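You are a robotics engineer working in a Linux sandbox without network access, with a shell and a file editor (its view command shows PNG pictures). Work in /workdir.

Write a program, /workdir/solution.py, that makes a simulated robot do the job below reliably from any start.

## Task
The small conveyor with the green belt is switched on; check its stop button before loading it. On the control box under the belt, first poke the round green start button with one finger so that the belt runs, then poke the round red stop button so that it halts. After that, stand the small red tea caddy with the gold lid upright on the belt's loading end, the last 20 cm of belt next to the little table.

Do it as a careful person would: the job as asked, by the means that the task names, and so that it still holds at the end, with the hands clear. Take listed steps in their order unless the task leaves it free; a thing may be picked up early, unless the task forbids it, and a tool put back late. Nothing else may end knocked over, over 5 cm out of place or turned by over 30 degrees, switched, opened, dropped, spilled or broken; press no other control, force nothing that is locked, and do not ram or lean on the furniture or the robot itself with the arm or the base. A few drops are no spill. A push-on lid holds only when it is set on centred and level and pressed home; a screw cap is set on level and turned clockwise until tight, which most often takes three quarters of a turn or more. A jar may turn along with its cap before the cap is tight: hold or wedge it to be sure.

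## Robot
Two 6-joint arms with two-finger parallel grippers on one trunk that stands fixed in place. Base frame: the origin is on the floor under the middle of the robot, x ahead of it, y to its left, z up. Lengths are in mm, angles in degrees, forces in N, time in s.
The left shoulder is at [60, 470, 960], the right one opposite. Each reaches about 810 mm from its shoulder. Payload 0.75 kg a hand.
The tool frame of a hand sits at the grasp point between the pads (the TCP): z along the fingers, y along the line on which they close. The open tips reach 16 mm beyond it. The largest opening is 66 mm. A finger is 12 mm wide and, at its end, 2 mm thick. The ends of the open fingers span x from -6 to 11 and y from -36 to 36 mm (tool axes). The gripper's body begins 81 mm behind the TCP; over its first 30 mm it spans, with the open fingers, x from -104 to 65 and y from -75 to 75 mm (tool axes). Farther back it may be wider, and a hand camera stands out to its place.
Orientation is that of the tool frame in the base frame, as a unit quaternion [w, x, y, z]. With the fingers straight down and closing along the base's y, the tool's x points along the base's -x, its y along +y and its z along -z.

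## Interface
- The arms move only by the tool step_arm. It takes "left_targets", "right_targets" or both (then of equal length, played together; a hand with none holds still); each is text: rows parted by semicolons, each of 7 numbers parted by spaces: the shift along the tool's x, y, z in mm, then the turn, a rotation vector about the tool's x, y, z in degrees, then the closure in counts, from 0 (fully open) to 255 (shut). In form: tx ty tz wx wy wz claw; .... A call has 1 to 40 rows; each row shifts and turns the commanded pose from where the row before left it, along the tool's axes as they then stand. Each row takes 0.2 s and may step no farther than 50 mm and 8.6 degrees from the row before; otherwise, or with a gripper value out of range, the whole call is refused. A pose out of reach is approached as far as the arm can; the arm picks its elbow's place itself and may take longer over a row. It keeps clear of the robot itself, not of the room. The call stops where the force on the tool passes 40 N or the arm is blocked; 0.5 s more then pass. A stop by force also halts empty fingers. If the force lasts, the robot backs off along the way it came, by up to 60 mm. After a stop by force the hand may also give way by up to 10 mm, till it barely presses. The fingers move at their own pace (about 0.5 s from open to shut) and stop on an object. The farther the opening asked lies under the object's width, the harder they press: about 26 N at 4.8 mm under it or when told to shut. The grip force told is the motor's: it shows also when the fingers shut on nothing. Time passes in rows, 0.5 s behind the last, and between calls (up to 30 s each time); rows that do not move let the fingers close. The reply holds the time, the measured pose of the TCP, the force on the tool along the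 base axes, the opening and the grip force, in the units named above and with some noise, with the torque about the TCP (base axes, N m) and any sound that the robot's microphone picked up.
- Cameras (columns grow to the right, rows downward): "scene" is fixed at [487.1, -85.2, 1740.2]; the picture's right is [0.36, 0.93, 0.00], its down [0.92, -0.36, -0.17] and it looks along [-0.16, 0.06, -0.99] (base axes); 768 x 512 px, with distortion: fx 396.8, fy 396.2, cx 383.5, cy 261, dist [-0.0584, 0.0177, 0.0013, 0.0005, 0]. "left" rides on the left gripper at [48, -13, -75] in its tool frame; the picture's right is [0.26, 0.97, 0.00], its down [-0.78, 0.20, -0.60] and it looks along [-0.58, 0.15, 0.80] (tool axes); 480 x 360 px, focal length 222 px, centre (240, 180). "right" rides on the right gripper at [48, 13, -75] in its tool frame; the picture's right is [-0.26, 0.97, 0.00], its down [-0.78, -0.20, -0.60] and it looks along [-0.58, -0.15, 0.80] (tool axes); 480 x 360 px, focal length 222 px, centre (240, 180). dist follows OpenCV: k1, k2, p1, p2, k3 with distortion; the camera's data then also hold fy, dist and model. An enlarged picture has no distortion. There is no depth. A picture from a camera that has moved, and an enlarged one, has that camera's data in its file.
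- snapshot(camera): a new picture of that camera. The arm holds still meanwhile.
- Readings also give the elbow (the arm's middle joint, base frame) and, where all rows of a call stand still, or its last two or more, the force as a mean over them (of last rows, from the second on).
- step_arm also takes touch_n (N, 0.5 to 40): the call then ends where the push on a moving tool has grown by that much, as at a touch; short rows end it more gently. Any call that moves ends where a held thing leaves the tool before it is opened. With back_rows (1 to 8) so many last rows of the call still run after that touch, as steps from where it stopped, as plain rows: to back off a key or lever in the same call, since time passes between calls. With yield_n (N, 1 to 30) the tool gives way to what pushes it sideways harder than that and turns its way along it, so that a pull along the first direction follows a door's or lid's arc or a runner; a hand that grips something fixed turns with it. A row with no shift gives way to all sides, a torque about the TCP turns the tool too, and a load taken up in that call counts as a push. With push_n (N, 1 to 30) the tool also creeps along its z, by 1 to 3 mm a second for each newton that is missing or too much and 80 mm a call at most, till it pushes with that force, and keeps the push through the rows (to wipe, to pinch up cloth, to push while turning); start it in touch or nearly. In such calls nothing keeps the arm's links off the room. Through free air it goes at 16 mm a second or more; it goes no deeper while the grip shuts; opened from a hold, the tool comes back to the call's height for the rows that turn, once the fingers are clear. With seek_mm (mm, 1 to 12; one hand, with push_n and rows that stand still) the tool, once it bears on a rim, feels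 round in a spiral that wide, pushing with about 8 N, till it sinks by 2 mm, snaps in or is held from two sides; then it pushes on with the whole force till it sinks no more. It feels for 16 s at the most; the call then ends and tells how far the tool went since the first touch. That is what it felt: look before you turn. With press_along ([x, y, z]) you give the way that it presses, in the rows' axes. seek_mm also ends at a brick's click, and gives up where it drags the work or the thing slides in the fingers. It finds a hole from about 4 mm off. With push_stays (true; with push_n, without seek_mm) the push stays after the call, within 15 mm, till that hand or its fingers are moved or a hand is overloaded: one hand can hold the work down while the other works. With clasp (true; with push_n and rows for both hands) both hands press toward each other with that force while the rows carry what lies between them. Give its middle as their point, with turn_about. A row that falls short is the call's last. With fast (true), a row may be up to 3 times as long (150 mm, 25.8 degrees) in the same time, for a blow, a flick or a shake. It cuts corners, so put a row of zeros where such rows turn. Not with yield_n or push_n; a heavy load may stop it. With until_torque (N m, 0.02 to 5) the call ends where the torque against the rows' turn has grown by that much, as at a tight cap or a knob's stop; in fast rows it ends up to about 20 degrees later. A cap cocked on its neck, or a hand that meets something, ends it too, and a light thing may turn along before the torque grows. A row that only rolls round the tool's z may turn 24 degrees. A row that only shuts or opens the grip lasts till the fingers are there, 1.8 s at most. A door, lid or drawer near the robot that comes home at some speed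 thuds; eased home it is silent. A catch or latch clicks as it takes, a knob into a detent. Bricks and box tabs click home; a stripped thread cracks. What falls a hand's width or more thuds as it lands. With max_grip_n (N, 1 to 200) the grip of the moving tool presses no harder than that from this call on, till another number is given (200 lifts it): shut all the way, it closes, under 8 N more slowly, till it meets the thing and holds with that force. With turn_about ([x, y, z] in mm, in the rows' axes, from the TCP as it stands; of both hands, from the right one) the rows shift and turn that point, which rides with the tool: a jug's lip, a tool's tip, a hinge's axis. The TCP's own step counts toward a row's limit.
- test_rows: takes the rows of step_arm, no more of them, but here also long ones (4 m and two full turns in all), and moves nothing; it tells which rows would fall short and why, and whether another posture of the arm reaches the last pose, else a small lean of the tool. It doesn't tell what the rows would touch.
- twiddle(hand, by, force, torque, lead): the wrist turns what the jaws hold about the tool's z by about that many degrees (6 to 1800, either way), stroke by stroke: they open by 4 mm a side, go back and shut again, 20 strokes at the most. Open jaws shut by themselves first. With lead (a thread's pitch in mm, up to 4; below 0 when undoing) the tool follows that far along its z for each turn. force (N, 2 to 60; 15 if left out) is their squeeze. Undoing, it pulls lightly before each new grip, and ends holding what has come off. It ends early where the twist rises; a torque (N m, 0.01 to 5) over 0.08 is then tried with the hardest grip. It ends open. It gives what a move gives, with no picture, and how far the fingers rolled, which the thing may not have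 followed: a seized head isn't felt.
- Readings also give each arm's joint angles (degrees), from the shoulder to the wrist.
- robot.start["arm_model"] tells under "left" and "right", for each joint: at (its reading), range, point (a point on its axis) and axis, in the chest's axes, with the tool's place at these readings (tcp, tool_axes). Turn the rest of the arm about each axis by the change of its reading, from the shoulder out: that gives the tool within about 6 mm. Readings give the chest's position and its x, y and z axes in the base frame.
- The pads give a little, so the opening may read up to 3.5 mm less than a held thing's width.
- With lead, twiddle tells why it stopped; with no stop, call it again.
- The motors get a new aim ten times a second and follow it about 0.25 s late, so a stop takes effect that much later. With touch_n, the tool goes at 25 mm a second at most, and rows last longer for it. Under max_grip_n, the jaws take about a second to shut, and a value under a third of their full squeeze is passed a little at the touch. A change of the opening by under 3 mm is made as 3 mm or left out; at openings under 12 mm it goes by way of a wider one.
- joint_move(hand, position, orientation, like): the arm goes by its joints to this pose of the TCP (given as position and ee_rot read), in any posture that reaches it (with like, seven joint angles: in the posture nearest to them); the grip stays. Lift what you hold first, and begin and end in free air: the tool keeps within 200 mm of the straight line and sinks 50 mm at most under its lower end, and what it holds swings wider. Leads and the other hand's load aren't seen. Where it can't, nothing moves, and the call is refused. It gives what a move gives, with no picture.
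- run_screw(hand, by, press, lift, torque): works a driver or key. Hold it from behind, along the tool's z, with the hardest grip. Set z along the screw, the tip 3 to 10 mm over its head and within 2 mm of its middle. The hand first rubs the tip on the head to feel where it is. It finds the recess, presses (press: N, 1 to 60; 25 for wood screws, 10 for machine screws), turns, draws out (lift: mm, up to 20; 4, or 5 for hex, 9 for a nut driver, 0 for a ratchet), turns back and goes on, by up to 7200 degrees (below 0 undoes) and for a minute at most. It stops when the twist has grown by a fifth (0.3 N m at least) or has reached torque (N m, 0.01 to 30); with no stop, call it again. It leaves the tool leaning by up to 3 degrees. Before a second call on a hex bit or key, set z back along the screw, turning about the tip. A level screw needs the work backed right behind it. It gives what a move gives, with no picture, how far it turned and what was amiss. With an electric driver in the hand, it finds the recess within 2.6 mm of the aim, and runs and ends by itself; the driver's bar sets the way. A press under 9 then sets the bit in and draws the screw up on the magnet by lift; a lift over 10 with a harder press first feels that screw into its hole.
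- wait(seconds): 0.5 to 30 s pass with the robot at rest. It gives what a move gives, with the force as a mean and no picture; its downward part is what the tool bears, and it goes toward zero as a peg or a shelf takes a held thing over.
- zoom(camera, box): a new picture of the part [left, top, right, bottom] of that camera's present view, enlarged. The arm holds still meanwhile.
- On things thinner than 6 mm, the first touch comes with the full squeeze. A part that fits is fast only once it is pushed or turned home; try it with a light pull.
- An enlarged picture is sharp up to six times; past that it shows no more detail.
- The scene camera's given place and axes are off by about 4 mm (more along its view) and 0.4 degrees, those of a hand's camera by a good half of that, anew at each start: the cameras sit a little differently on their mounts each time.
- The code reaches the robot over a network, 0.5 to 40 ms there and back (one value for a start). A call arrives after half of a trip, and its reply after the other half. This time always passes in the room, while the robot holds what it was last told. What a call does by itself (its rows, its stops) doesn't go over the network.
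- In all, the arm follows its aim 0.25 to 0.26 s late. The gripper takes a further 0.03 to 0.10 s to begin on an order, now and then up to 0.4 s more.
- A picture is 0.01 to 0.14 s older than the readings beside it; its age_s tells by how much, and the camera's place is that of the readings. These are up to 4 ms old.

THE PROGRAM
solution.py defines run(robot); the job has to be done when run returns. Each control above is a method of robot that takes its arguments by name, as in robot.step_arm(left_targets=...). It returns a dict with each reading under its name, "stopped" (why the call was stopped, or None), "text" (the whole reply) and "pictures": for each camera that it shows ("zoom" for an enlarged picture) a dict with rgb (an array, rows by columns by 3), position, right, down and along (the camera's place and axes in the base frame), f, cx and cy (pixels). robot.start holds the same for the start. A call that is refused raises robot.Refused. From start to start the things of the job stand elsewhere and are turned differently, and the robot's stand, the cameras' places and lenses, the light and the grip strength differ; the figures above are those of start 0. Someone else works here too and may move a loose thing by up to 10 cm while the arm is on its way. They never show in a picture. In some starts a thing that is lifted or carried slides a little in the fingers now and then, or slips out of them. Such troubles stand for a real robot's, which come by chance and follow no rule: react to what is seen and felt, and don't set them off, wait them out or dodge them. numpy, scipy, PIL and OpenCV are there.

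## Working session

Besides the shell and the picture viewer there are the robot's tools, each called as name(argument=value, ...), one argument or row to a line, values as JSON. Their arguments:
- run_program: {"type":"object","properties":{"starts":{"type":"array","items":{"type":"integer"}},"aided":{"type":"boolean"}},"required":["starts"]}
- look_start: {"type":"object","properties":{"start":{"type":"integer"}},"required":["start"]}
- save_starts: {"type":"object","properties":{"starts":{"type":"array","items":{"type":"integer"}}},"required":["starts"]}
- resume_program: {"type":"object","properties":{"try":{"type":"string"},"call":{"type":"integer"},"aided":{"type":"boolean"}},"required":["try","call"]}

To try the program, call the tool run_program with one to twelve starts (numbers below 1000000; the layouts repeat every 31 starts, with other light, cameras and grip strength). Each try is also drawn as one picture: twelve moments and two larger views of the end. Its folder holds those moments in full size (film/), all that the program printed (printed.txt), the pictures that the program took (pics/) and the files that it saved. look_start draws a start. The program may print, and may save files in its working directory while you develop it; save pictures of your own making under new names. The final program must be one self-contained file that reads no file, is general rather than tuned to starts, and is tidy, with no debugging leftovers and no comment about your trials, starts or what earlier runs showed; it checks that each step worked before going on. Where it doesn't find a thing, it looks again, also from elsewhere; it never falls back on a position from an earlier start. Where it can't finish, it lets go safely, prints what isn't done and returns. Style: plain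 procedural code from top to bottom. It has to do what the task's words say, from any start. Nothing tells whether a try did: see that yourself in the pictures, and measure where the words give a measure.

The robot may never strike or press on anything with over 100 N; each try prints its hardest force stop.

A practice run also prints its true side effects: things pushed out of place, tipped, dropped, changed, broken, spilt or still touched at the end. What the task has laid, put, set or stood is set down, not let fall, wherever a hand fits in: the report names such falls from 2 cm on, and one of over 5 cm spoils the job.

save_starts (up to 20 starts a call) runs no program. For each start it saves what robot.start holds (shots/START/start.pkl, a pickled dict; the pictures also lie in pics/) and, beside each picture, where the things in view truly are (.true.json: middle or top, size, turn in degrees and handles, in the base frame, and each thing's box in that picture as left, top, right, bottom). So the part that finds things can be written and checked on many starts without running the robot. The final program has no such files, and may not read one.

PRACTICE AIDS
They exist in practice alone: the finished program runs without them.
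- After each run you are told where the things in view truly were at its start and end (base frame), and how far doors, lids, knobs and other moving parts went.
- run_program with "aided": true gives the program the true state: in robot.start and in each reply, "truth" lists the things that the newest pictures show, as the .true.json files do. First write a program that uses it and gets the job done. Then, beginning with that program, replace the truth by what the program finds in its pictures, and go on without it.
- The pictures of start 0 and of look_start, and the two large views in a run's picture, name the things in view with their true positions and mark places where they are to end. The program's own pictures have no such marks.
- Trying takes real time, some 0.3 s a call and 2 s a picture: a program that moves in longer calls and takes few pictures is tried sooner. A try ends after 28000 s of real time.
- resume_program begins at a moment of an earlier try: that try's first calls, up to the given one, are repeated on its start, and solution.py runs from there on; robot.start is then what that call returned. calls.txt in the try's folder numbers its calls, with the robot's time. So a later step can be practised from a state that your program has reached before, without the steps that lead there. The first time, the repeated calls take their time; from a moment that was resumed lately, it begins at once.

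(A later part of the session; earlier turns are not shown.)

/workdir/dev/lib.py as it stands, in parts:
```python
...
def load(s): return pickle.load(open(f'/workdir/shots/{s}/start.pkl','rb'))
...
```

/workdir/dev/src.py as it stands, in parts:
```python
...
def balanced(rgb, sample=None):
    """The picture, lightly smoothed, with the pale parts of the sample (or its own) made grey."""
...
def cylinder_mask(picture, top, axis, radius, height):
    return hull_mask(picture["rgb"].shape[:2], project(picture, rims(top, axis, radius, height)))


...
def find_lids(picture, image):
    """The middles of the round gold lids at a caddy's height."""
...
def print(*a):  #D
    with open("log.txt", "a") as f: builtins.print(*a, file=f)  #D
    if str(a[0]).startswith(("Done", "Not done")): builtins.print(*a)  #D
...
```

```bash
cd /workdir && ls runs | tail -20 && cat dev/sum.sh && cat runs/012_start20/log.txt | cut -c1-200 | head -150
```

```text
004_start0
005_start0
006_start0
010_start0
011_start0
011_start1
011_start12
011_start17
011_start22
011_start3
012_start10
012_start15
012_start19
012_start20
012_start21
012_start25
012_start27
012_start41
012_start7
012_start81
#!/bin/bash
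# usage: sum.sh RUN [pattern]
for d in runs/$1_start*; do echo "== $d"; grep -hE "${2:-^(plan|HOVER|HELD|REFUSED|caddy at|Done|Not done)|stopped}" $d/log.txt | sed 's/\[.stops so far[^]]*\]//; s/  */ /g' | cut -c1-${3:-170}; done
t=2.8 l d=[-53.2 434.1   8.3] p=[ 290.6  522.9 1026.7] F=[9.4 2.4 2.6] w=66.0 q=[-15 -26   0 122   2  80 -16]   ['[624.0, 160.0, 818.0]0']
t=4.5 r d=[ -97.  -191.5   -2.1] p=[ 292.4 -499.4 1029.2] F=[10.1 -1.   4.8] w=66.0 q=[ -8 -26   0 122   1  80  -8]   ['[624.0, 160.0, 818.0]0']
t=7.8 r d=[0. 0. 0.] p=[ 433.6 -257.4  924.6] F=[1.4 1.3 6.8] w=66.0 q=[ 26   4   0 141 -16 -30  10]   ['[624.0, 160.0, 818.0]0']
t=9.1 r d=[ -60.6   61.4 -124.6] p=[ 371.7 -199.4  800.9] F=[-6.6 -7.8  4.5] w=66.0 q=[ 47  21   0 137  30 -24 -17]   ['[624.0, 160.0, 818.0]0']
   panel {'green': [array([ 453.7, -145.9,  700.5]), array([ 648.7, -295. ,  520.7])], 'red': [array([ 457.8, -193.5,  700.8])]} [False]
t=10.1 r d=[  0.6  -2.5 -28.2] p=[ 368.7 -200.7  770.8] F=[-6.1 -4.5  8.9] w=66.0 q=[ 47  27   0 136  25 -28 -10]   ['[624.0, 160.0, 818.0]0']
   panel {'green': [array([ 457.4, -145.2,  698.5]), array([ 666.3, -296.5,  542. ])], 'red': [array([ 458.5, -193.7,  699.5])]} [False]
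t=11.2 r d=[ 16.3  55.2 -33. ] p=[ 385.3 -148.2  737.7] F=[-5.7 -7.6  6.5] w=66.0 q=[ 51  37   0 124  33 -28 -15]   ['[624.0, 160.0, 818.0]0']
   button green [array([ 460.5, -142.4,  698. ])]
t=12.1 r d=[ 20.8   8.4 -18.5] p=[ 403.6 -139.1  717.5] F=[-6.6 -5.5  6.6] w=66.0 q=[ 50  42   0 119  31 -27 -14]   ['[624.0, 160.0, 818.0]0']
t=12.8 r d=[ 2.5 -0.7  1.7] p=[ 405.3 -140.   716.2] F=[-7.3 -6.3  5.4] w=66.0 q=[ 49  42   0 119  31 -26 -15]   ['[624.0, 160.0, 818.0]0']
t=13.6 r d=[0.8 0.2 3. ] p=[ 405.8 -139.8  715.7] F=[-4.6 -6.1  1.4] w=66.0 q=[ 49  42   0 118  32 -26 -15]   ['[624.0, 160.0, 818.0]0']
t=14.3 r d=[0.3 0.  3.5] p=[ 405.8 -141.   714.6] F=[-3.8 -3.1 -3.6] w=66.0 q=[ 49  42   0 118  32 -25 -16]   ['[624.0, 160.0, 818.0]0']
t=15.1 r d=[0.3 1.2 4.6] p=[ 405.2 -142.6  713.2] F=[-1.6 -2.3 -8.7] w=66.0 q=[ 49  42   0 118  33 -25 -17]   ['[624.0, 160.0, 818.0]0']
   button green [array([ 461.1, -142.9,  699.2])]
t=15.9 r d=[ 9.6 21.6 -6.7] p=[ 421.3 -118.1  723.5] F=[-5.8 -8.3  6.6] w=66.0 q=[ 50  43   0 113  38 -23 -22]   ['[624.0, 160.0, 818.0]0']
t=16.7 r d=[ -6.5  -2.9 -17. ] p=[ 415.2 -118.3  706.3] F=[-2.4 -2.9  7.7] w=66.0 q=[ 50  45   0 113  36 -24 -18]   ['[624.0, 160.0, 818.0]0']
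t=17.4 r d=[-0.4 -2.7  0.2] p=[ 414.7 -116.9  706.5] F=[3.2 4.  4.4] w=66.0 q=[ 50  46   0 113  35 -25 -18]   ['[624.0, 160.0, 818.0]0']
t=18.2 r d=[ 0.1 -4.1 -0. ] p=[ 414.4 -120.5  705. ] F=[3.2 4.7 2.1] w=66.0 q=[ 50  46   0 113  34 -25 -17]   ['[624.0, 160.0, 818.0]0']
t=19.3 r d=[ 3.  -0.7  1.5] p=[ 417.  -123.3  705. ] F=[-1.5  0.4  3. ] w=66.0 q=[ 50  46   0 113  34 -25 -17]   ['[624.0, 160.0, 818.0]0']
   gap 16.2 off [ 0.  -0.7  1.5] push 0.0
t=20.5 r d=[3.  2.  1.4] p=[ 417.9 -122.8  704.6] F=[-6.6 -6.3  4.3] w=66.0 q=[ 50  46   0 113  34 -24 -18]   ['[624.0, 160.0, 818.0]0']
   gap 13.7 off [0.  2.1 1.4] push 0.0
t=21.6 r d=[3.  1.6 1.8] p=[ 420.6 -122.5  705.4] F=[-6.1 -6.5  3.2] w=66.0 q=[ 49  46   0 112  35 -24 -18]   ['[624.0, 160.0, 818.0]0']
   gap 12.7 off [0.  1.6 1.8] push 0.0
t=22.8 r d=[3.  1.3 1. ] p=[ 422.9 -120.9  706.1] F=[-6.3 -6.2  3.1] w=66.0 q=[ 49  46   0 112  35 -23 -19]   ['[624.0, 160.0, 818.0]0']
   gap 10.1 off [0.  1.3 1. ] push 0.0
t=23.9 r d=[ 3.  -0.3  0.3] p=[ 425.3 -121.4  707. ] F=[-6.7 -5.1  4.8] w=66.0 q=[ 49  46   0 112  35 -23 -19]   ['[624.0, 160.0, 818.0]0']
   gap 7.7 off [ 0.  -0.3  0.3] push 0.0
t=25.1 r d=[ 3.   0.2 -0.6] p=[ 429.4 -121.2  708.3] F=[-7.5 -6.   6.2] w=66.0 q=[ 48  46   0 111  34 -23 -19]   ['[624.0, 160.0, 818.0]0']
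   gap 5.4 off [ 0.   0.2 -0.6] push 0.8
t=26.2 r d=[3. 0. 0.] p=[ 433.2 -120.   709.9] F=[-7.8 -6.7  7.4] w=66.0 q=[ 48  46   0 111  34 -23 -19]   ['[624.0, 160.0, 818.0]0']
   gap 1.3 off [ 0.   0.1 -1.9] push 1.1
t=27.4 r d=[3. 0. 0.] p=[ 435.  -119.1  709.4] F=[-10.   -8.4   8.4] w=66.0 q=[ 48  46   0 110  34 -22 -20]   ['[624.0, 160.0, 818.0]0', 1.5]
   gap -2.6 off [ 0.  -1.2 -3.5] push 3.3
t=28.5 r d=[3. 0. 0.] p=[ 436.1 -119.   709.3] F=[-10.6  -6.7   8.4] w=65.8 q=[ 48  46   0 110  34 -22 -20]   ['[624.0, 160.0, 818.0]0', 2.7]
   gap -4.4 off [ 0.  -2.2 -2.9] push 3.9
t=29.6 r d=[3. 0. 0.] p=[ 438.6 -119.   709.3] F=[-12.2  -7.4   9.8] w=65.8 q=[ 47  46   0 109  34 -21 -20]  ['heard: click'] ['[624.0, 160.0, 818.0]0', 5.0]
   gap -5.5 off [ 0.  -2.3 -2.8] push 5.5
t=30.8 r d=[2. 0. 0.] p=[ 439.  -118.6  708.4] F=[-14.9  -8.3  10.7] w=65.8 q=[ 47  46   0 109  34 -21 -20]   ['[624.0, 160.0, 818.0]0', 5.0]
   gap -8.0 off [ 0.  -2.3 -2.7] push 8.2
t=31.8 r d=[-45.  -0.  -0.] p=[ 397.3 -124.4  695.1] F=[  6.3   7.2 -13.3] w=66.0 q=[ 52  46   0 115  36 -26 -18]   ['[624.0, 160.0, 818.0]0']
t=32.9 r d=[-24.1 -77.5  76.6] p=[ 374.1 -196.9  776.7] F=[  5.2   7.  -11. ] w=66.0 q=[ 46  26   0 135  28 -25 -14]   ['[624.0, 160.0, 818.0]0']
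   panel {'green': [array([ 455.9, -146.1,  700. ])], 'red': [array([ 458.6, -194.4,  700. ])]} [True]
t=33.9 r d=[ 12.1   2.2 -37.4] p=[ 386.2 -196.   751.2] F=[-5.7 -4.5  8.4] w=66.0 q=[ 45  32   0 132  21 -29  -8]   ['[624.0, 160.0, 818.0]0']
t=34.6 r d=[ -0.    1.3 -11.9] p=[ 388.2 -195.6  738.8] F=[-5.3 -4.6  8.5] w=66.0 q=[ 45  34   0 131  20 -30  -7]   ['[624.0, 160.0, 818.0]0']
   button red [array([ 460.2, -193.8,  699.5])]
t=35.5 r d=[ 17.6   4.5 -18. ] p=[ 404.6 -189.8  721.6] F=[-6.5 -4.1  7.7] w=66.0 q=[ 43  39   0 127  18 -30  -6]   ['[624.0, 160.0, 818.0]0']
   button red [array([ 463.1, -192.9,  698.7])]
t=36.4 r d=[ 12.   18.5 -15.7] p=[ 418.  -174.1  706.8] F=[-6.2 -6.7  7.2] w=66.0 q=[ 44  43   0 122  20 -30  -7]   ['[624.0, 160.0, 818.0]0']
t=37.1 r d=[-1.4  2.8 -0.9] p=[ 417.  -169.6  704.9] F=[-7.4 -7.5  7.1] w=66.0 q=[ 44  44   0 121  21 -30  -8]   ['[624.0, 160.0, 818.0]0']
t=38.3 r d=[ 3.  -1.5  1. ] p=[ 419.  -169.3  704.6] F=[-7.2 -5.4  7.5] w=66.0 q=[ 44  44   0 121  20 -29  -8]   ['[624.0, 160.0, 818.0]0']
   gap 15.7 off [ 0.  -1.5  1. ] push 0.0
t=39.4 r d=[ 3.  -1.9  1.4] p=[ 421.3 -171.4  704.2] F=[-6.8 -5.   6.2] w=66.0 q=[ 44  44   0 120  20 -29  -8]   ['[624.0, 160.0, 818.0]0']
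   gap 13.7 off [ 0.  -1.9  1.4] push 0.0
t=40.6 r d=[3.  0.1 1.7] p=[ 422.4 -173.3  703.4] F=[-6.9 -4.2  3. ] w=66.0 q=[ 43  44   0 120  20 -28  -8]   ['[624.0, 160.0, 818.0]0']
   gap 11.3 off [0.  0.1 1.7] push 0.0
t=41.7 r d=[3. 2. 2.] p=[ 425.5 -170.2  704.5] F=[-6.  -4.9  1.8] w=66.0 q=[ 43  44   0 119  20 -27  -8]   ['[624.0, 160.0, 818.0]0']
   gap 10.4 off [0.  2.2 2.6] push 0.0
t=42.9 r d=[ 3.  -1.   1.4] p=[ 427.7 -172.4  704. ] F=[-6.5 -3.9  0.8] w=66.0 q=[ 43  44   0 119  20 -27  -8]   ['[624.0, 160.0, 818.0]0']
   gap 7.2 off [ 0.  -1.   1.4] push 0.0
t=44.0 r d=[3.  1.3 2. ] p=[ 428.3 -172.6  703.7] F=[-5.3 -3.9 -2.5] w=66.0 q=[ 42  44   0 119  20 -26  -9]   ['[624.0, 160.0, 818.0]0']
   gap 5.1 off [0.  1.3 2.1] push -1.2
t=45.2 r d=[3.  1.5 2. ] p=[ 431.7 -171.9  704.3] F=[-5.5 -3.7 -3.1] w=66.0 q=[ 42  44   0 118  20 -26  -9]   ['[624.0, 160.0, 818.0]0']
   gap 4.5 off [0.  1.5 2.4] push -1.0
t=46.3 r d=[3. 0. 0.] p=[ 434.7 -170.9  705.6] F=[-6.5 -3.1 -1.3] w=65.8 q=[ 42  44   0 118  20 -25  -9]   ['[624.0, 160.0, 818.0]0', 1.2]
   gap 1.1 off [0.  0.8 1.9] push 0.0
t=47.5 r d=[3. 0. 0.] p=[ 436.4 -170.8  705.6] F=[-9.3 -4.3 -0. ] w=65.8 q=[ 42  44   0 118  20 -25  -9]   ['[624.0, 160.0, 818.0]0', 2.9]
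   gap -1.9 off [ 0.  -0.2  0.6] push 2.8
t=48.6 r d=[3. 0. 0.] p=[ 438.8 -170.   706.4] F=[-14.6  -7.6   5.7] w=65.8 q=[ 42  44   0 117  19 -24  -9]  ['heard: click'] ['[624.0, 160.0, 818.0]0', 5.0]
   gap -3.5 off [ 0.  -0.3  0.7] push 8.1
t=49.8 r d=[2. 0. 0.] p=[ 438.9 -169.7  706. ] F=[-17.9  -8.1   6.8] w=65.8 q=[ 42  44   0 117  19 -24  -9]   ['[624.0, 160.0, 818.0]0', 5.0]
   gap -5.9 off [ 0.  -1.1  0. ] push 11.4
t=50.8 r d=[-45.  -0.  -0.] p=[ 401.4 -173.   701.6] F=[  6.8   5.6 -13.4] w=66.0 q=[ 46  43   0 123  23 -29  -9]   ['[624.0, 160.0, 818.0]0']
t=51.9 r d=[-28.1 -29.6  70.8] p=[ 375.6 -197.8  776.8] F=[  5.4   5.1 -11.9] w=66.0 q=[ 46  26   0 135  28 -25 -14]   ['[624.0, 160.0, 818.0]0']
   panel {'green': [array([ 456.3, -145.7,  699.9]), array([ 653.9, -299.5,  538.4])], 'red': [array([ 459. , -193.9,  700.8])]} [False]
t=53.7 r d=[ 40.  -50.  153.2] p=[ 417.1 -242.8  930.6] F=[ 9.8  7.4 -7.1] w=66.0 q=[ 31   1   0 142  -9 -26   6]   ['[624.0, 160.0, 818.0]0']
t=56.5 r d=[0. 0. 0.] p=[ 289.  -499.6 1021.3] F=[ 2.4  1.3 -8.1] w=66.0 q=[ -8 -26   0 123   0  80  -8]   ['[624.0, 160.0, 818.0]0']
lids [array([628.3, 157.7, 836. ])] [38.5]
caddy at [628.3 157.7 836. ] from end -134 -50
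plan left [628.3 157.7 836. ] to [392. 140. 836.] lift 25 swivel 0 pitch 56 wrist 538
t=59.7 l d=[ 276.9 -331.6  -53.8] p=[561.4 192.8 978.9] F=[-15.3   9.   -1.8] w=66.0 q=[29 23  0 81  0 43  1]   ['[624.0, 160.0, 818.0]0']
t=60.6 l d=[  3.2  -0.1 -45.1] p=[568.2 188.1 941.1] F=[ 3.4 -2.1  6. ] w=66.0 q=[29 26  0 83  0 36  0]   ['[624.0, 160.0, 818.0]0']
      lid [620.9 163.8 828. ] [ 7.5  1.2 99.7] 0.27 red 0.6 whole [621.5 164.  828. ][ 8.8  4.9 99.5]0.21
HOVER off [ 3.  11.7 -3.9]
t=62.1 l d=[ 12.1   9.3 -32.8] p=[579.8 196.9 901.6] F=[-19.2   7.7  -0.9] w=66.0 q=[26 32  0 80 10 38 -8]   ['[624.0, 160.0, 818.0]0']
      lid [623.8 162.7 829.6] [ 7.2  3.  99.7] 0.24 red 0.66 whole [622.9 163.2 830.6][ 6.4  4.8 99.7]0.13
   stage 104 top [627.4 166.6 832. ] miss [-2.2 -3.6 -6.6] axis [ 6.4  4.8 99.7]
t=63.1 l d=[  7.4  -8.2 -11.6] p=[586.9 191.2 888.1] F=[-17.1   8.9   1.7] w=66.0 q=[26 34  0 79  8 36 -7]   ['[624.0, 160.0, 818.0]0']
      lid [624.2 163.5 830. ] [ 6.9  3.4 99.7] 0.21 red 0.7 whole [623.6 164.3 831. ][ 7.9  6.  99.5]0.17
   stage 82 top [628.1 167.7 832.5] miss [-2.7 -0.7 -1.1] axis [ 7.9  6.  99.5]
t=64.2 l d=[ 10.8  -6.8 -14.2] p=[597.7 183.7 873.9] F=[-17.1   9.6   2.3] w=66.0 q=[26 38  0 76  8 36 -6]   ['[624.0, 160.0, 818.0]0']
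      lid [624.2 163.7 830.8] [ 7.2  3.6 99.7] 0.24 red 0.71 whole [623.8 163.9 831.4][ 6.9  4.5 99.7]0.1
   stage 62 top [626.6 165.9 832.4] miss [ 0.6 -1.7 -0.3] axis [ 6.9  4.5 99.7]
t=65.3 l d=[  7.4  -6.  -15. ] p=[604.7 179.3 859.3] F=[-17.4   9.4   2.8] w=66.0 q=[27 40  0 74  8 35 -6]   ['[624.0, 160.0, 818.0]0']
      lid [624.8 164.2 831.4] [ 7.   5.  99.6] 0.22 red 0.74 whole [624.3 164.2 831.9][ 6.6  3.6 99.7]0.09
   stage 44 top [626.  165.2 832.7] miss [-0.7 -2.1  0.6] axis [ 6.6  3.6 99.7]
t=66.3 l d=[  7.6  -6.5 -13.4] p=[612.9 172.  846.3] F=[-18.7  10.1   2. ] w=66.0 q=[27 44  0 70  8 35 -6]   ['[624.0, 160.0, 818.0]0']
   stage 28 top [626.  165.2 832.7] miss [ 0.9  0.4 -0.2] axis [ 6.6  3.6 99.7]
t=67.3 l d=[  6.3  -3.  -12. ] p=[619.4 168.1 833.8] F=[-19.   10.3   3.1] w=66.0 q=[27 46  0 68  8 35 -6]   ['[624.0, 160.0, 818.0]0']
   stage 14 top [626.  165.2 832.7] miss [ 0.2  0.7 -0.8] axis [ 6.6  3.6 99.7]
t=68.2 l d=[  6.6  -2.9 -11.1] p=[626.6 164.2 823.9] F=[-20.2   9.6   3.9] w=66.0 q=[27 49  0 65  8 35 -6]   ['[624.0, 160.0, 818.0]0']
   stage 0 top [626.  165.2 832.7] miss [1.5 0.6 0.4] axis [ 6.6  3.6 99.7]
GRASP left tcp-scene [-1.7  6.5 -2.1]
t=69.6 l d=[0. 0. 0.] p=[626.9 163.6 824.3] F=[-12.4   6.7   3.4] w=46.0 q=[27 49  0 65  8 35 -6]   ['[625.0, 160.0, 818.0]0']
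t=70.7 l d=[ 0.  0. 25.] p=[623.4 166.7 824.5] F=[-3.3  1.9 -8.3] w=46.0 q=[27 48  0 64  7 37 -4]   ['[621.0, 163.0, 819.0]1']
t=71.9 l d=[ 0.   0.  24.8] p=[622.4 167.2 844.3] F=[-2.2  2.  -9.7] w=46.0 q=[27 47  0 63  6 41 -4]   ['[620.0, 164.0, 838.0]2']
t=72.6 l d=[0. 0. 5.] p=[622.2 166.9 848.5] F=[ -2.    1.  -10.6] w=46.0 q=[27 46  0 63  6 41 -4]   ['[620.0, 163.0, 843.0]2']
HELD left fwd -2.2 side -0.2 up 9.3 misfit 0.08 w 46.0
t=74.9 l d=[-231.6  -21.     0.8] p=[396.3 143.7 867.5] F=[13.4 -9.1 -5. ] w=46.0 q=[ 42  16   0 115  13  19 -12]   ['[393.0, 141.0, 860.0]1']
t=76.0 l d=[-0. -0. -8.] p=[396.3 142.8 867.9] F=[ 7.3 -6.9  0.3] w=46.0 q=[ 42  16   0 115  14  18 -13]   ['[393.0, 140.0, 861.0]0']
   over 43.6 bearing 0.29 free inf
t=77.2 l d=[-0. -0. -8.] p=[397.2 141.2 868. ] F=[ 2.4 -3.   6. ] w=46.0 q=[ 42  16   0 116  16  17 -15]   ['[394.0, 139.0, 861.0]1']
   over 43.7 bearing 6.02 free inf
t=78.3 l d=[-0. -0. -8.] p=[397.6 141.1 860.6] F=[ 2.4 -2.7  6.5] w=46.0 q=[ 42  16   0 116  17  16 -16]   ['[394.0, 139.0, 854.0]1']
   over 36.3 bearing 6.46 free inf
t=79.5 l d=[-0. -0. -8.] p=[398.4 140.5 852.7] F=[ 2.2 -2.7  6.7] w=46.0 q=[ 42  18   0 116  18  15 -18]   ['[395.0, 139.0, 846.0]1']
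   over 28.4 bearing 6.65 free inf
t=80.6 l d=[-0. -0. -8.] p=[398.3 140.8 843.9] F=[ 2.3 -2.5  6.2] w=46.0 q=[ 42  19   0 116  20  13 -20]   ['[395.0, 139.0, 837.0]1']
   over 19.6 bearing 6.2 free 6.65
t=81.8 l d=[-0. -0. -3.] p=[398.1 140.8 840.7] F=[ 1.4 -1.6  5.8] w=46.0 q=[ 42  19   0 116  21  13 -20]   ['[395.0, 139.0, 834.0]1']
   over 16.4 bearing 5.85 free 6.2
t=82.9 l d=[-0. -0. -3.] p=[398.7 140.5 838. ] F=[ 2.4 -2.1  5.5] w=46.0 q=[ 42  20   0 116  22  12 -21]   ['[395.0, 139.0, 831.0]1']
   over 13.7 bearing 5.54 free 5.85
t=84.1 l d=[-0. -0. -3.] p=[398.8 140.9 834.8] F=[ 2.8 -2.1  5.9] w=46.0 q=[ 42  20   0 117  23  12 -22]   ['[395.0, 139.0, 828.0]1']
   over 10.5 bearing 5.89 free 5.54
t=85.2 l d=[-0. -0. -3.] p=[398.6 140.6 831.6] F=[ 2.6 -0.5  5.8] w=46.0 q=[ 42  21   0 117  23  11 -23]   ['[395.0, 139.0, 825.0]1']
   over 7.3 bearing 5.77 free 5.89
t=86.4 l d=[-0. -0. -3.] p=[398.6 140.7 829.3] F=[ 2.7 -1.1  6. ] w=46.0 q=[ 42  21   0 117  24  11 -24]   ['[395.0, 139.0, 822.0]1']
   over 5.0 bearing 6.01 free 5.77
t=87.5 l d=[-0. -0. -3.] p=[398.2 140.9 826.5] F=[ 3.3 -1.9  5.7] w=46.0 q=[ 42  21   0 117  26  10 -25]   ['[395.0, 139.0, 819.0]1']
   over 2.2 bearing 5.74 free 6.01
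t=88.7 l d=[-0. -0. -3.] p=[398.7 140.3 825.3] F=[-1.8  2.5  8.9] w=46.0 q=[ 42  22   0 117  27  10 -26]   ['[396.0, 139.0, 818.0]1']
   over 1.0 bearing 8.95 free 5.74
t=89.8 l d=[-0. -0. -3.] p=[399.6 139.4 825.2] F=[-0.2  1.8 10.8] w=46.0 q=[ 42  22   0 117  28  10 -28]   ['[396.0, 138.0, 818.0]0']
   over 0.9 bearing 10.76 free 5.74
t=91.0 l d=[-0. -0. -3.] p=[400.4 138.6 825.1] F=[-4.2  4.  13.6] w=46.0 q=[ 42  22   0 117  30   9 -29]   ['[397.0, 138.0, 818.0]0']
   over 0.8 bearing 13.61 free 5.74
t=91.7 l d=[0.  0.  7.6] p=[400.5 139.2 824.7] F=[ 0.6 -1.5  1.3] w=46.0 q=[ 42  22   0 117  27   9 -26]   ['[397.0, 138.0, 818.0]0']
t=93.1 l d=[0. 0. 0.] p=[398.8 140.9 823. ] F=[ 0.4 -0.1  1.3] w=66.0 q=[ 42  22   0 117  25  10 -24]   ['[397.0, 138.0, 818.0]0']
t=94.4 l d=[  0.   0. 107.] p=[394.3 145.9 911. ] F=[ -0.7   0.4 -10.4] w=66.0 q=[ 42  10   0 112   9  28  -8]   ['[397.0, 138.0, 818.0]0']
t=95.4 l d=[ 0.  0. 19.] p=[394.6 145.8 930.4] F=[ 0.   1.1 -9.4] w=66.0 q=[ 42   8   0 110   8  31  -7]   ['[397.0, 138.0, 818.0]0']
t=98.1 l d=[-104.6  374.2   99.6] p=[ 288.   517.1 1035.9] F=[-2.9 -0.8 -8.6] w=66.0 q=[-14 -27   0 120   2  82 -14]   ['[397.0, 138.0, 818.0]0']
lids [array([405.3, 135.8, 836. ])] [37.]
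caddy at [405.3 135.8 836. ] from end -112 -273
plan right [405.3 135.8 836. ] to [648. -96. 836.] lift 40 swivel 0 pitch 40 wrist 544
t=102.1 r d=[ 66.6 549.5 -76.5] p=[355.4  45.  944.6] F=[ -7.3 -13.4   2. ] w=66.0 q=[60 24  0 93  0 15  0]   ['[397.0, 138.0, 818.0]0']
t=102.8 r d=[  0.6   4.2 -35. ] p=[358.8  51.1 915.5] F=[1.8 1.4 5.2] w=66.0 q=[60 28  0 93  0 10  0]   ['[397.0, 138.0, 818.0]0']
      lid [402.  141.7 814.1] [ 2.2  7.  99.7] 0.26 red 0.59 whole [400.1 138.1 816.5][ 1.2  3.8 99.9]0.15
HOVER off [ -4.1   6.  -15.7]
```

```bash
cd /workdir && cat > dev/btn.sh <<'EOF'
#!/bin/bash
# summary of the button part
for d in runs/$1_start*; do
 python3 - "$d" <<'PY'
import sys,re
d=sys.argv[1]
out=[]
L=open(d+"/log.txt").read().split("\n")
for i,l in enumerate(L):
    if l.startswith("lids"): break
    if l.startswith("   panel"): out.append("P"+l[l.rfind("["):])
    elif l.startswith("   button"): out.append("b"+l.split()[1][0]+("" if "array" in l else "-NONE"))
    elif "click" in l:
        m=re.match(r"\s+gap (\S+) off (\[.*\]) push (\S+)",L[i+1])
        out.append("CLICK(gap %s off %s push %s)"%m.groups() if m else "CLICK?")
    elif "stopped" in l or "REFUSED" in l: out.append("STOP")
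    if l.startswith("t="): t=l.split()[0]
print(d.split("_")[1]," ".join(out).replace("  "," "),t)
PY
done
EOF
chmod +x dev/btn.sh; dev/btn.sh 011; dev/btn.sh 012; cat runs/012_start20/printed.txt; ls runs/012_start20
```

```text
start10 P[False] P[False] bg bg CLICK(gap 3.1 off [ 0. -0.3 0.6] push 3.8) P[True] br br CLICK(gap 2.7 off [ 0. -0.4 -2. ] push 6.2) P[False] t=49.2
start15 P[False] P[False] bg bg CLICK(gap -11.5 off [-0.  0.2 -0.4] push 5.6) P[True] br br CLICK(gap -6.8 off [ 0. -1.4 -2.5] push 4.9) P[False] t=52.7
start19 P[False] P[False] bg bg CLICK(gap -3.7 off [ 0. -1.5 -1.6] push 4.3) P[None] P[True] br br CLICK(gap -2.7 off [0. 0.1 0.7] push 4.1) P[False] t=48.6
start20 P[False] P[False] bg bg CLICK(gap -5.5 off [ 0. -2.3 -2.8] push 5.5) P[True] br br CLICK(gap -3.5 off [ 0. -0.3 0.7] push 8.1) P[False] t=56.5
start21 P[False] P[False] bg bg CLICK(gap -9.4 off [0. 0.1 0.1] push 3.7) P[True] br br CLICK(gap -8.4 off [ 0. -1.5 0. ] push 5.4) P[False] t=56.9
start25 P[False] P[False] bg bg CLICK(gap -3.9 off [ 0. -0.7 -0.9] push 4.1) P[True] br br CLICK(gap 0.4 off [0. 0.1 2.1] push 2.8) P[False] t=48.8
start27 P[False] P[False] bg bg CLICK(gap -7.3 off [0. 0.6 0. ] push 5.7) P[True] br br CLICK(gap -7.2 off [0. 0.1 0.3] push 4.5) P[False] t=52.8
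start41 P[False] P[False] bg bg CLICK(gap 5.6 off [-0.  0.2 1.3] push 1.9) P[True] br br CLICK(gap 5.7 off [ 0. -0.3 -1.2] push 3.5) P[False] t=46.7
start7 P[False] P[False] bg bg CLICK(gap -7.5 off [ 0. -0.2 0.1] push 4.1) P[True] br br CLICK(gap -6.9 off [ 0. -0.8 0.2] push 3.3) P[False] t=53.0
start81 P[False] P[False] bg bg CLICK(gap -5.0 off [-0. -0.8 -0.8] push 3.8) P[True] br br CLICK(gap -2.7 off [-0. -0.5 -0.7] push 3.0) P[False] t=49.2
Done: the belt ran and stopped, and the red caddy stands on its loading end.
calls.txt
film
film.png
log.txt
pics
printed.txt
solution.pyTraceback (most recent call last):
  File "<stdin>", line 4, in <module>
FileNotFoundError: [Errno 2] No such file or directory: 'runs/011_start0/log.txt'
Traceback (most recent call last):
  File "<stdin>", line 4, in <module>
FileNotFoundError: [Errno 2] No such file or directory: 'runs/011_start1/log.txt'
Traceback (most recent call last):
  File "<stdin>", line 4, in <module>
FileNotFoundError: [Errno 2] No such file or directory: 'runs/011_start12/log.txt'
Traceback (most recent call last):
  File "<stdin>", line 4, in <module>
FileNotFoundError: [Errno 2] No such file or directory: 'runs/011_start17/log.txt'
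Traceback (most recent call last):
  File "<stdin>", line 4, in <module>
FileNotFoundError: [Errno 2] No such file or directory: 'runs/011_start22/log.txt'
Traceback (most recent call last):
  File "<stdin>", line 4, in <module>
FileNotFoundError: [Errno 2] No such file or directory: 'runs/011_start3/log.txt'
```

```bash
cd /workdir && sed -n 150,260p runs/012_start20/log.txt | cut -c1-170; python3 -c "
import json
for t in json.load(open('shots/20/pics/000_scene.true.json')): print(t)
" 2>&1 | cut -c1-300 || ls shots/20
```

```text
HOVER off [ -4.1   6.  -15.7]
t=104.3 r d=[  2.9  21.5 -38.3] p=[358.6  69.1 872.5] F=[ -6.5 -14.3   4.3] w=66.0 q=[61 35  0 89 -6  9  7]   ['[397.0, 138.0, 818.0]0']
      lid [405.2 144.6 815. ] [ 2.2  7.5 99.7] 0.21 red 0.63 whole [401.8 139.4 818.1][ 0.5  4.4 99.9]0.16
   stage 104 top [402.1 141.7 821.5] miss [-7.7 -1.8  0.1] axis [ 0.5  4.4 99.9]
t=105.3 r d=[12.4 18.1 -8.3] p=[368.5  88.5 862.9] F=[ -8.7 -15.9   2.6] w=66.0 q=[61 39  0 83 -5 11  5]   ['[397.0, 138.0, 818.0]0']
      lid [403.7 142.9 817.2] [ 2.6  8.1 99.6] 0.16 red 0.64 whole [401.  139.3 819.7][-0.1  5.1 99.9]0.1
   stage 82 top [400.9 141.4 822.2] miss [-1.1 -1.9 -1.9] axis [-0.1  5.1 99.9]
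t=106.4 r d=[  8.9  11.6 -10.8] p=[378.5 100.5 850.7] F=[-10.2 -16.7   3. ] w=66.0 q=[61 43  0 78 -3 12  3]   ['[397.0, 138.0, 818.0]0']
      lid [403.8 143.7 818. ] [ 3.3  9.8 99.5] 0.18 red 0.65 whole [400.9 139.7 820.9][ 0.4  5.7 99.8]0.1
   stage 62 top [401.1 141.3 823.3] miss [-1.3  0.6 -2.2] axis [ 0.4  5.7 99.8]
t=107.5 r d=[ 5.9 11.5 -9.1] p=[384.9 111.3 841.1] F=[-10.3 -16.6   3.5] w=66.0 q=[61 46  0 74 -3 13  3]   ['[397.0, 138.0, 818.0]0']
      lid [404.7 145.3 817.3] [ 5.2 13.9 98.9] 0.25 red 0.67 whole [401.  139.9 821.4][ 0.5  5.  99.9]0.09
   stage 44 top [401.1 140.8 823. ] miss [-0.1  0.6 -0.1] axis [ 0.5  5.  99.9]
t=108.5 r d=[  5.6  10.9 -10.1] p=[390.7 121.7 832.2] F=[-10.4 -17.5   3.8] w=66.0 q=[61 49  0 69 -3 14  2]   ['[397.0, 138.0, 818.0]0']
   stage 28 top [401.1 140.8 823. ] miss [0.8 0.4 1. ] axis [ 0.5  5.  99.9]
t=109.5 r d=[  5.1   9.8 -10.2] p=[396.5 132.  822.1] F=[ -9.8 -19.4   3.4] w=66.0 q=[61 53  0 64 -3 15  2]   ['[397.0, 138.0, 818.0]0']
   stage 14 top [401.1 140.8 823. ] miss [ 0.6  0.4 -0.5] axis [ 0.5  5.  99.9]
t=110.5 r d=[ 4.6  8.8 -9.1] p=[400.7 140.6 812. ] F=[-10.  -21.2   5.9] w=66.0 q=[61 56  0 60 -3 16  3]   ['[397.0, 138.0, 818.0]0']
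   stage 0 top [401.1 140.8 823. ] miss [-1.  -0.2 -0.3] axis [ 0.5  5.  99.9]
GRASP right tcp-scene [ -4.6   4.8 -14. ]
t=112.4 r d=[0. 0. 0.] p=[400.9 141.2 812.6] F=[ -9.8 -20.3   4.5] w=45.0 q=[61 56  0 60 -4 17  4]   ['[396.0, 139.0, 818.0]0']
t=113.7 r d=[ 0.  0. 40.] p=[398.  136.6 817.1] F=[-0.4 -0.6 -8.9] w=45.0 q=[61 55  0 59 -4 21  3]   ['[393.0, 134.0, 823.0]2']
t=115.0 r d=[ 0.   0.  35.5] p=[398.2 138.9 852.2] F=[  0.1   1.1 -10. ] w=45.0 q=[61 52  0 58 -3 26  2]   ['[393.0, 136.0, 858.0]2']
HELD right fwd -1.1 side 0.2 up 11.2 misfit 0.08 w 45.0
t=117.8 r d=[ 245.4 -229.5    0.4] p=[641.8 -85.3 859.4] F=[12.5  9.  -6.5] w=45.0 q=[34 52  0 57 -3 26  3]   ['[636.0, -90.0, 862.0]2']
t=119.0 r d=[-0. -0. -8.] p=[643.8 -84.1 861.5] F=[ 9.1  7.3 -2.1] w=45.0 q=[34 52  0 57 -3 25  2]   ['[638.0, -89.0, 864.0]1']
   over 48.9 bearing -2.07 free inf
t=120.1 r d=[-0. -0. -8.] p=[645.2 -84.4 863.1] F=[8.1 5.5 0.9] w=45.0 q=[34 52  0 58 -4 24  4]   ['[639.0, -89.0, 865.0]1']
   over 50.5 bearing 0.86 free inf
t=121.3 r d=[-0. -0. -8.] p=[646.3 -83.9 863.7] F=[4.9 3.4 3.7] w=45.0 q=[34 52  0 58 -4 23  4]   ['[640.0, -89.0, 866.0]0']
   over 51.1 bearing 3.74 free inf
t=122.4 r d=[-0. -0. -8.] p=[646.5 -83.7 857.7] F=[1.3 1.5 5. ] w=45.0 q=[34 52  0 58 -4 22  4]   ['[640.0, -89.0, 860.0]0']
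   over 45.1 bearing 5.03 free inf
t=123.6 r d=[-0. -0. -8.] p=[647.  -84.  850.6] F=[2.5 1.2 5.1] w=45.0 q=[34 53  0 58 -4 21  4]   ['[641.0, -89.0, 852.0]0']
   over 38.0 bearing 5.14 free inf
t=124.7 r d=[-0. -0. -8.] p=[647.  -84.1 842.2] F=[-0.  -0.3  4.5] w=45.0 q=[34 54  0 58 -4 20  4]   ['[641.0, -89.0, 844.0]0']
   over 29.6 bearing 4.54 free 5.14
t=125.9 r d=[-0. -0. -8.] p=[647.  -84.  833.3] F=[ 0.1 -0.8  4.7] w=45.0 q=[34 55  0 58 -5 20  4]   ['[641.0, -89.0, 835.0]0']
   over 20.7 bearing 4.65 free 4.54
t=127.0 r d=[-0. -0. -3.] p=[646.8 -84.2 831.2] F=[1.9 0.7 4.8] w=45.0 q=[34 55  0 58 -5 19  5]   ['[641.0, -89.0, 833.0]0']
   over 18.6 bearing 4.79 free 4.65
t=128.2 r d=[-0. -0. -3.] p=[646.8 -84.1 828. ] F=[ 0.9 -0.3  4.8] w=45.0 q=[34 55  0 58 -5 19  5]   ['[641.0, -89.0, 830.0]0']
   over 15.4 bearing 4.82 free 4.65
t=129.3 r d=[-0. -0. -3.] p=[646.5 -84.7 825.1] F=[3.5 1.6 5. ] w=45.0 q=[34 55  0 59 -5 18  5]   ['[640.0, -89.0, 827.0]0']
   over 12.5 bearing 5.0 free 4.82
t=130.4 r d=[-0. -0. -3.] p=[646.2 -84.8 821.8] F=[1.2 0.8 4.9] w=45.0 q=[34 56  0 59 -5 18  5]   ['[640.0, -89.0, 824.0]0']
   over 9.2 bearing 4.9 free 5.0
t=131.6 r d=[-0. -0. -3.] p=[646.1 -84.8 819.3] F=[1.4 0.2 5.1] w=45.0 q=[34 56  0 59 -5 18  5]   ['[640.0, -89.0, 821.0]0']
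   over 6.7 bearing 5.13 free 4.9
t=132.8 r d=[-0. -0. -3.] p=[646.3 -84.7 816.3] F=[2.3 0.5 5.2] w=45.0 q=[34 56  0 59 -5 17  5]   ['[640.0, -89.0, 818.0]0']
   over 3.7 bearing 5.18 free 5.13
t=133.9 r d=[-0. -0. -3.] p=[646.7 -84.5 816.4] F=[-2.3 -2.2  7.3] w=45.0 q=[34 56  0 59 -5 17  5]   ['[641.0, -89.0, 818.0]0']
   over 3.8 bearing 7.33 free 5.18
t=135.0 r d=[-0. -0. -3.] p=[647.  -84.2 816.2] F=[-10.6  -8.4   9.6] w=45.0 q=[34 56  0 59 -5 17  5]   ['[641.0, -89.0, 818.0]0']
   over 3.6 bearing 9.55 free 5.18
t=136.2 r d=[-0. -0. -3.] p=[648.  -83.6 816.2] F=[-8.5 -6.  10.6] w=45.0 q=[34 56  0 59 -6 16  6]   ['[642.0, -88.0, 818.0]0']
   over 3.6 bearing 10.58 free 5.18
t=137.3 r d=[-0. -0. -3.] p=[648.5 -83.3 816.1] F=[-10.8  -8.2  12.3] w=45.0 q=[34 56  0 59 -6 16  6]   ['[642.0, -88.0, 818.0]0']
   over 3.5 bearing 12.29 free 5.18
t=138.1 r d=[ 0.   0.  11.8] p=[648.4 -83.3 816.1] F=[8.3 5.7 2.6] w=45.0 q=[34 56  0 59 -6 16  6]   ['[642.0, -88.0, 818.0]0']
t=139.4 r d=[0. 0. 0.] p=[646.6 -84.5 813.5] F=[3.5 3.5 1.6] w=66.0 q=[34 56  0 59 -6 17  5]   ['[642.0, -88.0, 818.0]0']
t=140.8 r d=[  0.    0.  116.5] p=[644.2 -85.1 896.9] F=[ 0.3  0.  -7.6] w=66.0 q=[34 50  0 54 -4 31  3]   ['[642.0, -88.0, 818.0]0']
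t=142.1 r d=[ 0.   0.  33.1] p=[645.8 -83.1 929.6] F=[ 2.8  3.3 -7.5] w=66.0 q=[34 48  0 50 -3 37  2]   ['[642.0, -88.0, 818.0]0']
t=145.5 r d=[-355.8 -416.9  100.4] p=[ 296.  -497.2 1066.7] F=[11.6 -0.8  4. ] w=66.0 q=[ -7 -26   0 114   1  88  -7]   ['[642.0, -88.0, 818.0]0']
t=146.2 r d=[ -6.   -2.8 -36.7] p=[ 288.4 -502.3 1031.8] F=[11.1 -0.8  5.2] w=66.0 q=[ -9 -27   0 121   1  82  -9]   ['[642.0, -88.0, 818.0]0']
lids [array([646.8, -86.1, 836. ])] [-145.1]
t=149.8 l d=[ 231.1 -459.2  -34.6] p=[ 521.    62.  1010.6] F=[-21.6  18.5  -9.7] w=66.0 q=[42 37  0 48  0 69  0]   ['[642.0, -88.0, 818.0]0']
      lid [643.  -85.3 828.2] [17.1 -5.3 98.4] 0.43 red 0.49 whole [640.7 -83.7 826.1][ 4.2  6.4 99.7]0.2
t=153.1 l d=[-231.   458.    19.4] p=[ 294.7  515.  1024.4] F=[12.3  2.   2.9] w=66.0 q=[-13 -26   0 122   2  79 -13]   ['[642.0, -88.0, 818.0]0']
caddy at [648.5 -71.7 836. ] from end 96 -29
Done: the belt ran and stopped, and the red caddy stands on its loading end.
time_s
things
```

```bash
cd /workdir && grep -h "^lids" runs/012_start*/log.txt | cut -c1-220; ls shots/20 shots/20/pics runs/012_start20/pics; python3 - <<'EOF'
import json
d=json.load(open('shots/20/pics/000_scene.true.json'))
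for t in d['things']: print(t)
EOF
```

```text
lids [array([390.4, 114.1, 836. ])] [-2.6]
lids [array([ 631.9, -124. ,  836. ])] [38.9]
lids [array([366., 169., 836.]), array([480. , 380.3, 836. ])] [  36.7 -327.8]
lids [array([480. , 380.3, 836. ]), array([461., 195., 836.])] [-329.6   37.3]
lids [array([383.6, 131.4, 836. ]), array([480.2, 380.6, 836. ])] [  37.  -328.4]
lids [array([634., -90., 836.]), array([480.2, 380.6, 836. ])] [ -59.3 -331. ]
lids [array([369.6, 258. , 836. ]), array([385.5, 346. , 836. ])] [  36.2 -154.6]
lids [array([416.2, 213.4, 836. ]), array([385.5, 346. , 836. ])] [  36.8 -155.9]
lids [array([398. , 135.8, 836. ]), array([385.5, 346. , 836. ])] [  37.1 -156.7]
lids [array([640. , -78.3, 836. ]), array([385.5, 346. , 836. ])] [  38.8 -156.7]
lids [array([628.3, 157.7, 836. ])] [38.5]
lids [array([405.3, 135.8, 836. ])] [37.]
lids [array([646.8, -86.1, 836. ])] [-145.1]
lids [array([381., 328., 836.]), array([436.8, 412.6, 836. ])] [  36.1 -301.1]
lids [array([437., 413., 836.]), array([340.6, 144.6, 836. ])] [-303.6   36.9]
lids [array([ 632.1, -100.2,  836. ]), array([437., 413., 836.])] [  38.7 -305.4]
lids [array([374. , 350.5, 836. ]), array([436., 393., 836.])] [  35.4 -429.9]
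lids [array([337., 403., 836.]), array([435.4, 393.9, 836. ])] [  34.8 -439.7]
lids [array([435.4, 393.9, 836. ]), array([333.9,  85.1, 836. ])] [-441.3   36.9]
lids [array([ 588.1, -138.6,  836. ]), array([435.4, 393.9, 836. ])] [  38.8 -440.3]
lids [array([409.,  88., 836.])] [37.5]
lids [array([ 632.3, -138.8,  836. ])] [5.1]
lids [array([387., 106., 836.])] [10.1]
lids [array([ 631.4, -129. ,  836. ])] [38.9]
lids [array([564., 166., 836.]), array([490., 293., 836.])] [  37.9 -228.1]
lids [array([490.6, 292.6, 836. ]), array([356.,  80., 836.])] [-230.1   37.1]
lids [array([490.8, 292.6, 836. ]), array([433., 115., 836.])] [-230.3   37.6]
lids [array([490.3, 292.9, 836. ]), array([351. ,  77.6, 836. ])] [-230.8   37. ]
lids [array([ 589., -134.,  836.]), array([490.3, 292.9, 836. ])] [-272.7 -229.8]
lids [array([364., 260., 836.]), array([381., 349., 836.])] [  36.1 -401.1]
lids [array([381., 349., 836.]), array([392.7, 135.4, 836. ])] [-409.1   37. ]
lids [array([381., 349., 836.]), array([444.5, 173. , 836. ])] [-407.3   37.3]
lids [array([381., 349., 836.]), array([392.8, 137.2, 836. ])] [-408.5   37. ]
lids [array([381., 349., 836.]), array([394.3, 145.1, 836. ])] [-409.1   37. ]
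lids [array([658.4, -89. , 836. ]), array([381., 349., 836.])] [ -12.5 -409.5]
runs/012_start20/pics:
000_left.json
000_left.png
000_right.json
000_right.png
000_scene.json
000_scene.png
003_scene.json
003_scene.png
006_right.json
006_right.png
009_right.json
009_right.png
011_right.json
011_right.png
018_right.json
018_right.png
036_right.json
036_right.png
040_right.json
040_right.png
043_right.json
043_right.png
045_right.json
045_right.png
062_right.json
062_right.png
065_right.json
065_right.png
069_scene.json
069_scene.png
070_zoom.json
070_zoom.png
073_left.json
073_left.png
076_left.json
076_left.png
078_left.json
078_left.png
080_left.json
080_left.png
082_left.json
082_left.png
092_left.json
092_left.png
117_scene.json
117_scene.png
118_zoom.json
118_zoom.png
121_right.json
121_right.png
124_right.json
124_right.png
126_right.json
126_right.png
128_right.json
128_right.png
130_right.json
130_right.png
138_right.json
138_right.png
167_scene.json
167_scene.png
168_zoom.json
168_zoom.png
170_left.json
170_left.png

shots/20:
pics
start.pkl

shots/20/pics:
000_left.json
000_left.png
000_left.true.json
000_right.json
000_right.png
000_right.true.json
000_scene.json
000_scene.png
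000_scene.true.json
{'name': 'date coder start button', 'centre': [468.0, -150.0, 708.0], 'handles': [[463.0, -150.0, 708.0]], 'moves': 'slides', 'axis': [1.0, 0.0, 0.0], 'now': -0.0, 'shut_open': [0.0, 5.0], 'box': [338, 237, 344, 250]}
{'name': 'date coder stop button', 'centre': [468.0, -200.0, 708.0], 'handles': [[463.0, -200.0, 708.0]], 'moves': 'slides', 'axis': [1.0, 0.0, 0.0], 'now': -0.0, 'shut_open': [0.0, 5.0], 'box': [338, 209, 344, 223]}
{'name': 'small tea caddy', 'centre': [624.0, 160.0, 818.0], 'size': [48.0, 48.0, 36.0], 'yaw': 95.0, 'tilt': 0, 'foot_top_z': [800.0, 836.0], 'box': [216, 415, 252, 451]}
{'name': 'date coder infeed', 'top': [670.0, -120.0, 800.0], 'size': [200.0, 230.0], 'yaw': -90.0}
{'name': 'date coder power switch', 'centre': [463.0, -80.0, 700.0], 'handles': [[455.0, -80.0, 700.0]], 'moves': 'turns', 'axis': [1.0, 0.0, 0.0], 'pivot': [475.0, -80.0, 700.0], 'now': 90.0, 'shut_open': [0.0, 90.0], 'box': [337, 274, 353, 292]}
{'name': 'small tea caddy', 'centre': [548.0, 350.0, 818.0], 'size': [48.0, 48.0, 36.0], 'yaw': 90.0, 'tilt': 0, 'foot_top_z': [800.0, 836.0]}
{'name': 'ink cartridge', 'centre': [480.0, -660.0, 832.0], 'size': [50.0, 40.0, 80.0], 'yaw': -90.0, 'tilt': 0, 'foot_top_z': [792.0, 872.0]}
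```

```bash
cd /workdir && cat dev/lib.py; cat runs/012_start20/pics/168_zoom.json; cat > dev/t_red.py <<'EOF'
import sys, glob, json, os
import numpy as np, cv2
from PIL import Image
sys.path.insert(0,'/workdir/dev')
import src as S
def pic(p):
    d=json.load(open(p[:-4]+'.json')); d={k:(np.array(v) if isinstance(v,list) else v) for k,v in d.items()}
    d['rgb']=np.array(Image.open(p).convert('RGB')); return d
for run in sorted(glob.glob('runs/01[12]_start*')):
    files=sorted(glob.glob(run+'/pics/*.png'))
    scene=None
    out=[]
    for f in files:
        if f.endswith('_scene.png'):
            scene=pic(f); lids=S.find_lids(scene,S.balanced(scene['rgb'])); k=0
        elif f.endswith('_zoom.png'):
            z=pic(f); lid=lids[k]; k+=1
            r,g,b=np.moveaxis(S.balanced(z['rgb'],scene['rgb']),-1,0)
            c=S.cylinder_mask(z,lid,S.UP,27,36); a=(np.linalg.norm(lid-z['position'])/z['f'])**2
            out.append("%s(%d,%d) R%d B%d B2:%d"%(os.path.basename(f)[:3],lid[0],lid[1],a*np.sum(c&(r>1.5*g)&(r>1.5*b)),a*np.sum(c&(b>1.25*r)),a*np.sum(c&(b>1.25*r)&(b>g))))
    print(run[5:],' | '.join(out))
EOF
python3 dev/t_red.py
```

```text
import pickle,json,numpy as np,cv2
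def load(s): return pickle.load(open(f'/workdir/shots/{s}/start.pkl','rb'))
def truth(s,cam='scene'): return json.load(open(f'/workdir/shots/{s}/pics/000_{cam}.true.json'))['things']
def project(pic,P):
    P=np.asarray(P,float)-np.asarray(pic['position'])
    z=P@np.asarray(pic['along']); x=P@np.asarray(pic['right'])/z; y=P@np.asarray(pic['down'])/z
    if 'dist' in pic:
        k1,k2,p1,p2,k3=pic['dist']; r=x*x+y*y; g=1+k1*r+k2*r*r+k3*r**3
        x,y=x*g+2*p1*x*y+p2*(r+2*x*x), y*g+p1*(r+2*y*y)+2*p2*x*y
    return np.stack([pic['cx']+pic['f']*x,pic['cy']+pic.get('fy',pic['f'])*y],-1)
def ortho(pic,z,x0=-200,x1=1000,y0=-700,y1=700,s=1.0):
    X,Y=np.meshgrid(np.arange(x1,x0,-s),np.arange(y1,y0,-s),indexing='ij')
    uv=project(pic,np.stack([X,Y,0*X+z],-1)).astype(np.float32)
    return cv2.remap(pic['rgb'],uv[...,0],uv[...,1],cv2.INTER_CUBIC)
def pic(path):
    d=json.load(open(path[:-4]+'.json')); d={k:(np.array(v) if isinstance(v,list) else v) for k,v in d.items()}
    d['rgb']=cv2.imread(path)[...,::-1].copy(); return d
{"position": [399.3, -14.3, 1743.4], "right": [-1.0, -0.0002, 0.0], "down": [-0.0002, 0.9951, -0.0985], "along": [0.0, -0.0985, -0.9951], "f": 3550.1, "cx": 1355.0, "cy": 190.0, "age_s": 0.083}011_start0 059(374,241) R251 B0 B2:0 | 060(434,451) R0 B406 B2:406 | 104(341,136) R151 B0 B2:0 | 105(434,451) R0 B407 B2:407 | 158(618,-89) R57 B63 B2:0 | 159(434,451) R0 B407 B2:407
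011_start1 058(341,185) R147 B0 B2:0 | 103(340,140) R102 B0 B2:0 | 156(612,-80) R67 B47 B2:0
011_start12 056(476,209) R37 B0 B2:0 | 101(343,189) R0 B0 B2:0 | 153(630,-36) R339 B227 B2:0
011_start17 059(575,392) R265 B0 B2:0 | 088(536,332) R166 B0 B2:0 | 133(403,138) R0 B0 B2:0 | 188(648,-86) R279 B139 B2:0
011_start22 065(549,258) R0 B0 B2:0 | 066(560,343) R0 B0 B2:0 | 082(607,180) R34 B0 B2:0 | 083(560,344) R0 B0 B2:0 | 132(387,129) R187 B0 B2:0 | 133(560,344) R0 B0 B2:0 | 184(630,-91) R276 B148 B2:0 | 185(560,344) R0 B0 B2:0
011_start3 065(571,251) R105 B0 B2:0 | 115(347,86) R9 B0 B2:0 | 171(591,-136) R173 B89 B2:0
012_start10 065(390,114) R0 B0 B2:0 | 116(631,-124) R309 B223 B2:0
012_start15 064(366,169) R252 B0 B2:0 | 065(480,380) R0 B323 B2:323 | 080(480,380) R0 B325 B2:325 | 081(461,195) R199 B0 B2:0 | 124(383,131) R219 B0 B2:0 | 125(480,380) R0 B324 B2:324 | 177(634,-90) R0 B58 B2:0 | 178(480,380) R0 B326 B2:326
012_start19 061(369,258) R148 B0 B2:0 | 062(385,346) R0 B150 B2:150 | 080(416,213) R94 B0 B2:0 | 081(385,346) R0 B151 B2:151 | 125(398,135) R143 B0 B2:0 | 126(385,346) R0 B152 B2:152 | 178(640,-78) R275 B146 B2:0 | 179(385,346) R0 B152 B2:152
012_start20 070(628,157) R209 B0 B2:0 | 118(405,135) R56 B0 B2:0 | 168(646,-86) R155 B299 B2:0
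012_start21 073(381,328) R285 B0 B2:0 | 074(436,412) R0 B296 B2:296 | 114(437,413) R0 B299 B2:299 | 115(340,144) R119 B0 B2:0 | 164(632,-100) R391 B275 B2:0 | 165(437,413) R0 B301 B2:301
012_start25 062(374,350) R555 B0 B2:0 | 063(436,393) R0 B425 B2:425 | 078(337,403) R624 B0 B2:0 | 079(435,393) R0 B435 B2:435 | 121(435,393) R0 B436 B2:436 | 122(333,85) R226 B0 B2:0 | 172(588,-138) R418 B267 B2:0 | 173(435,393) R0 B435 B2:435
012_start27 065(409,88) R85 B0 B2:0 | 115(632,-138) R71 B65 B2:0
012_start41 061(387,106) R12 B0 B2:0 | 114(631,-128) R196 B113 B2:0
012_start7 066(564,166) R246 B0 B2:0 | 067(490,293) R0 B224 B2:224 | 115(490,292) R0 B226 B2:226 | 116(356,80) R101 B0 B2:0 | 131(490,292) R0 B226 B2:226 | 132(433,115) R135 B0 B2:0 | 176(490,292) R0 B227 B2:227 | 177(351,77) R105 B0 B2:0 | 224(589,-134) R145 B416 B2:0 | 225(490,292) R0 B226 B2:226
012_start81 062(364,260) R442 B0 B2:0 | 063(381,349) R0 B396 B2:396 | 106(381,349) R0 B404 B2:404 | 107(392,135) R254 B0 B2:0 | 124(381,349) R0 B402 B2:402 | 125(444,172) R265 B0 B2:0 | 167(381,349) R0 B404 B2:404 | 168(392,137) R242 B0 B2:0 | 196(381,349) R0 B404 B2:404 | 197(394,145) R262 B0 B2:0 | 249(658,-89) R0 B11 B2:0 | 250(381,349) R0 B405 B2:405
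```

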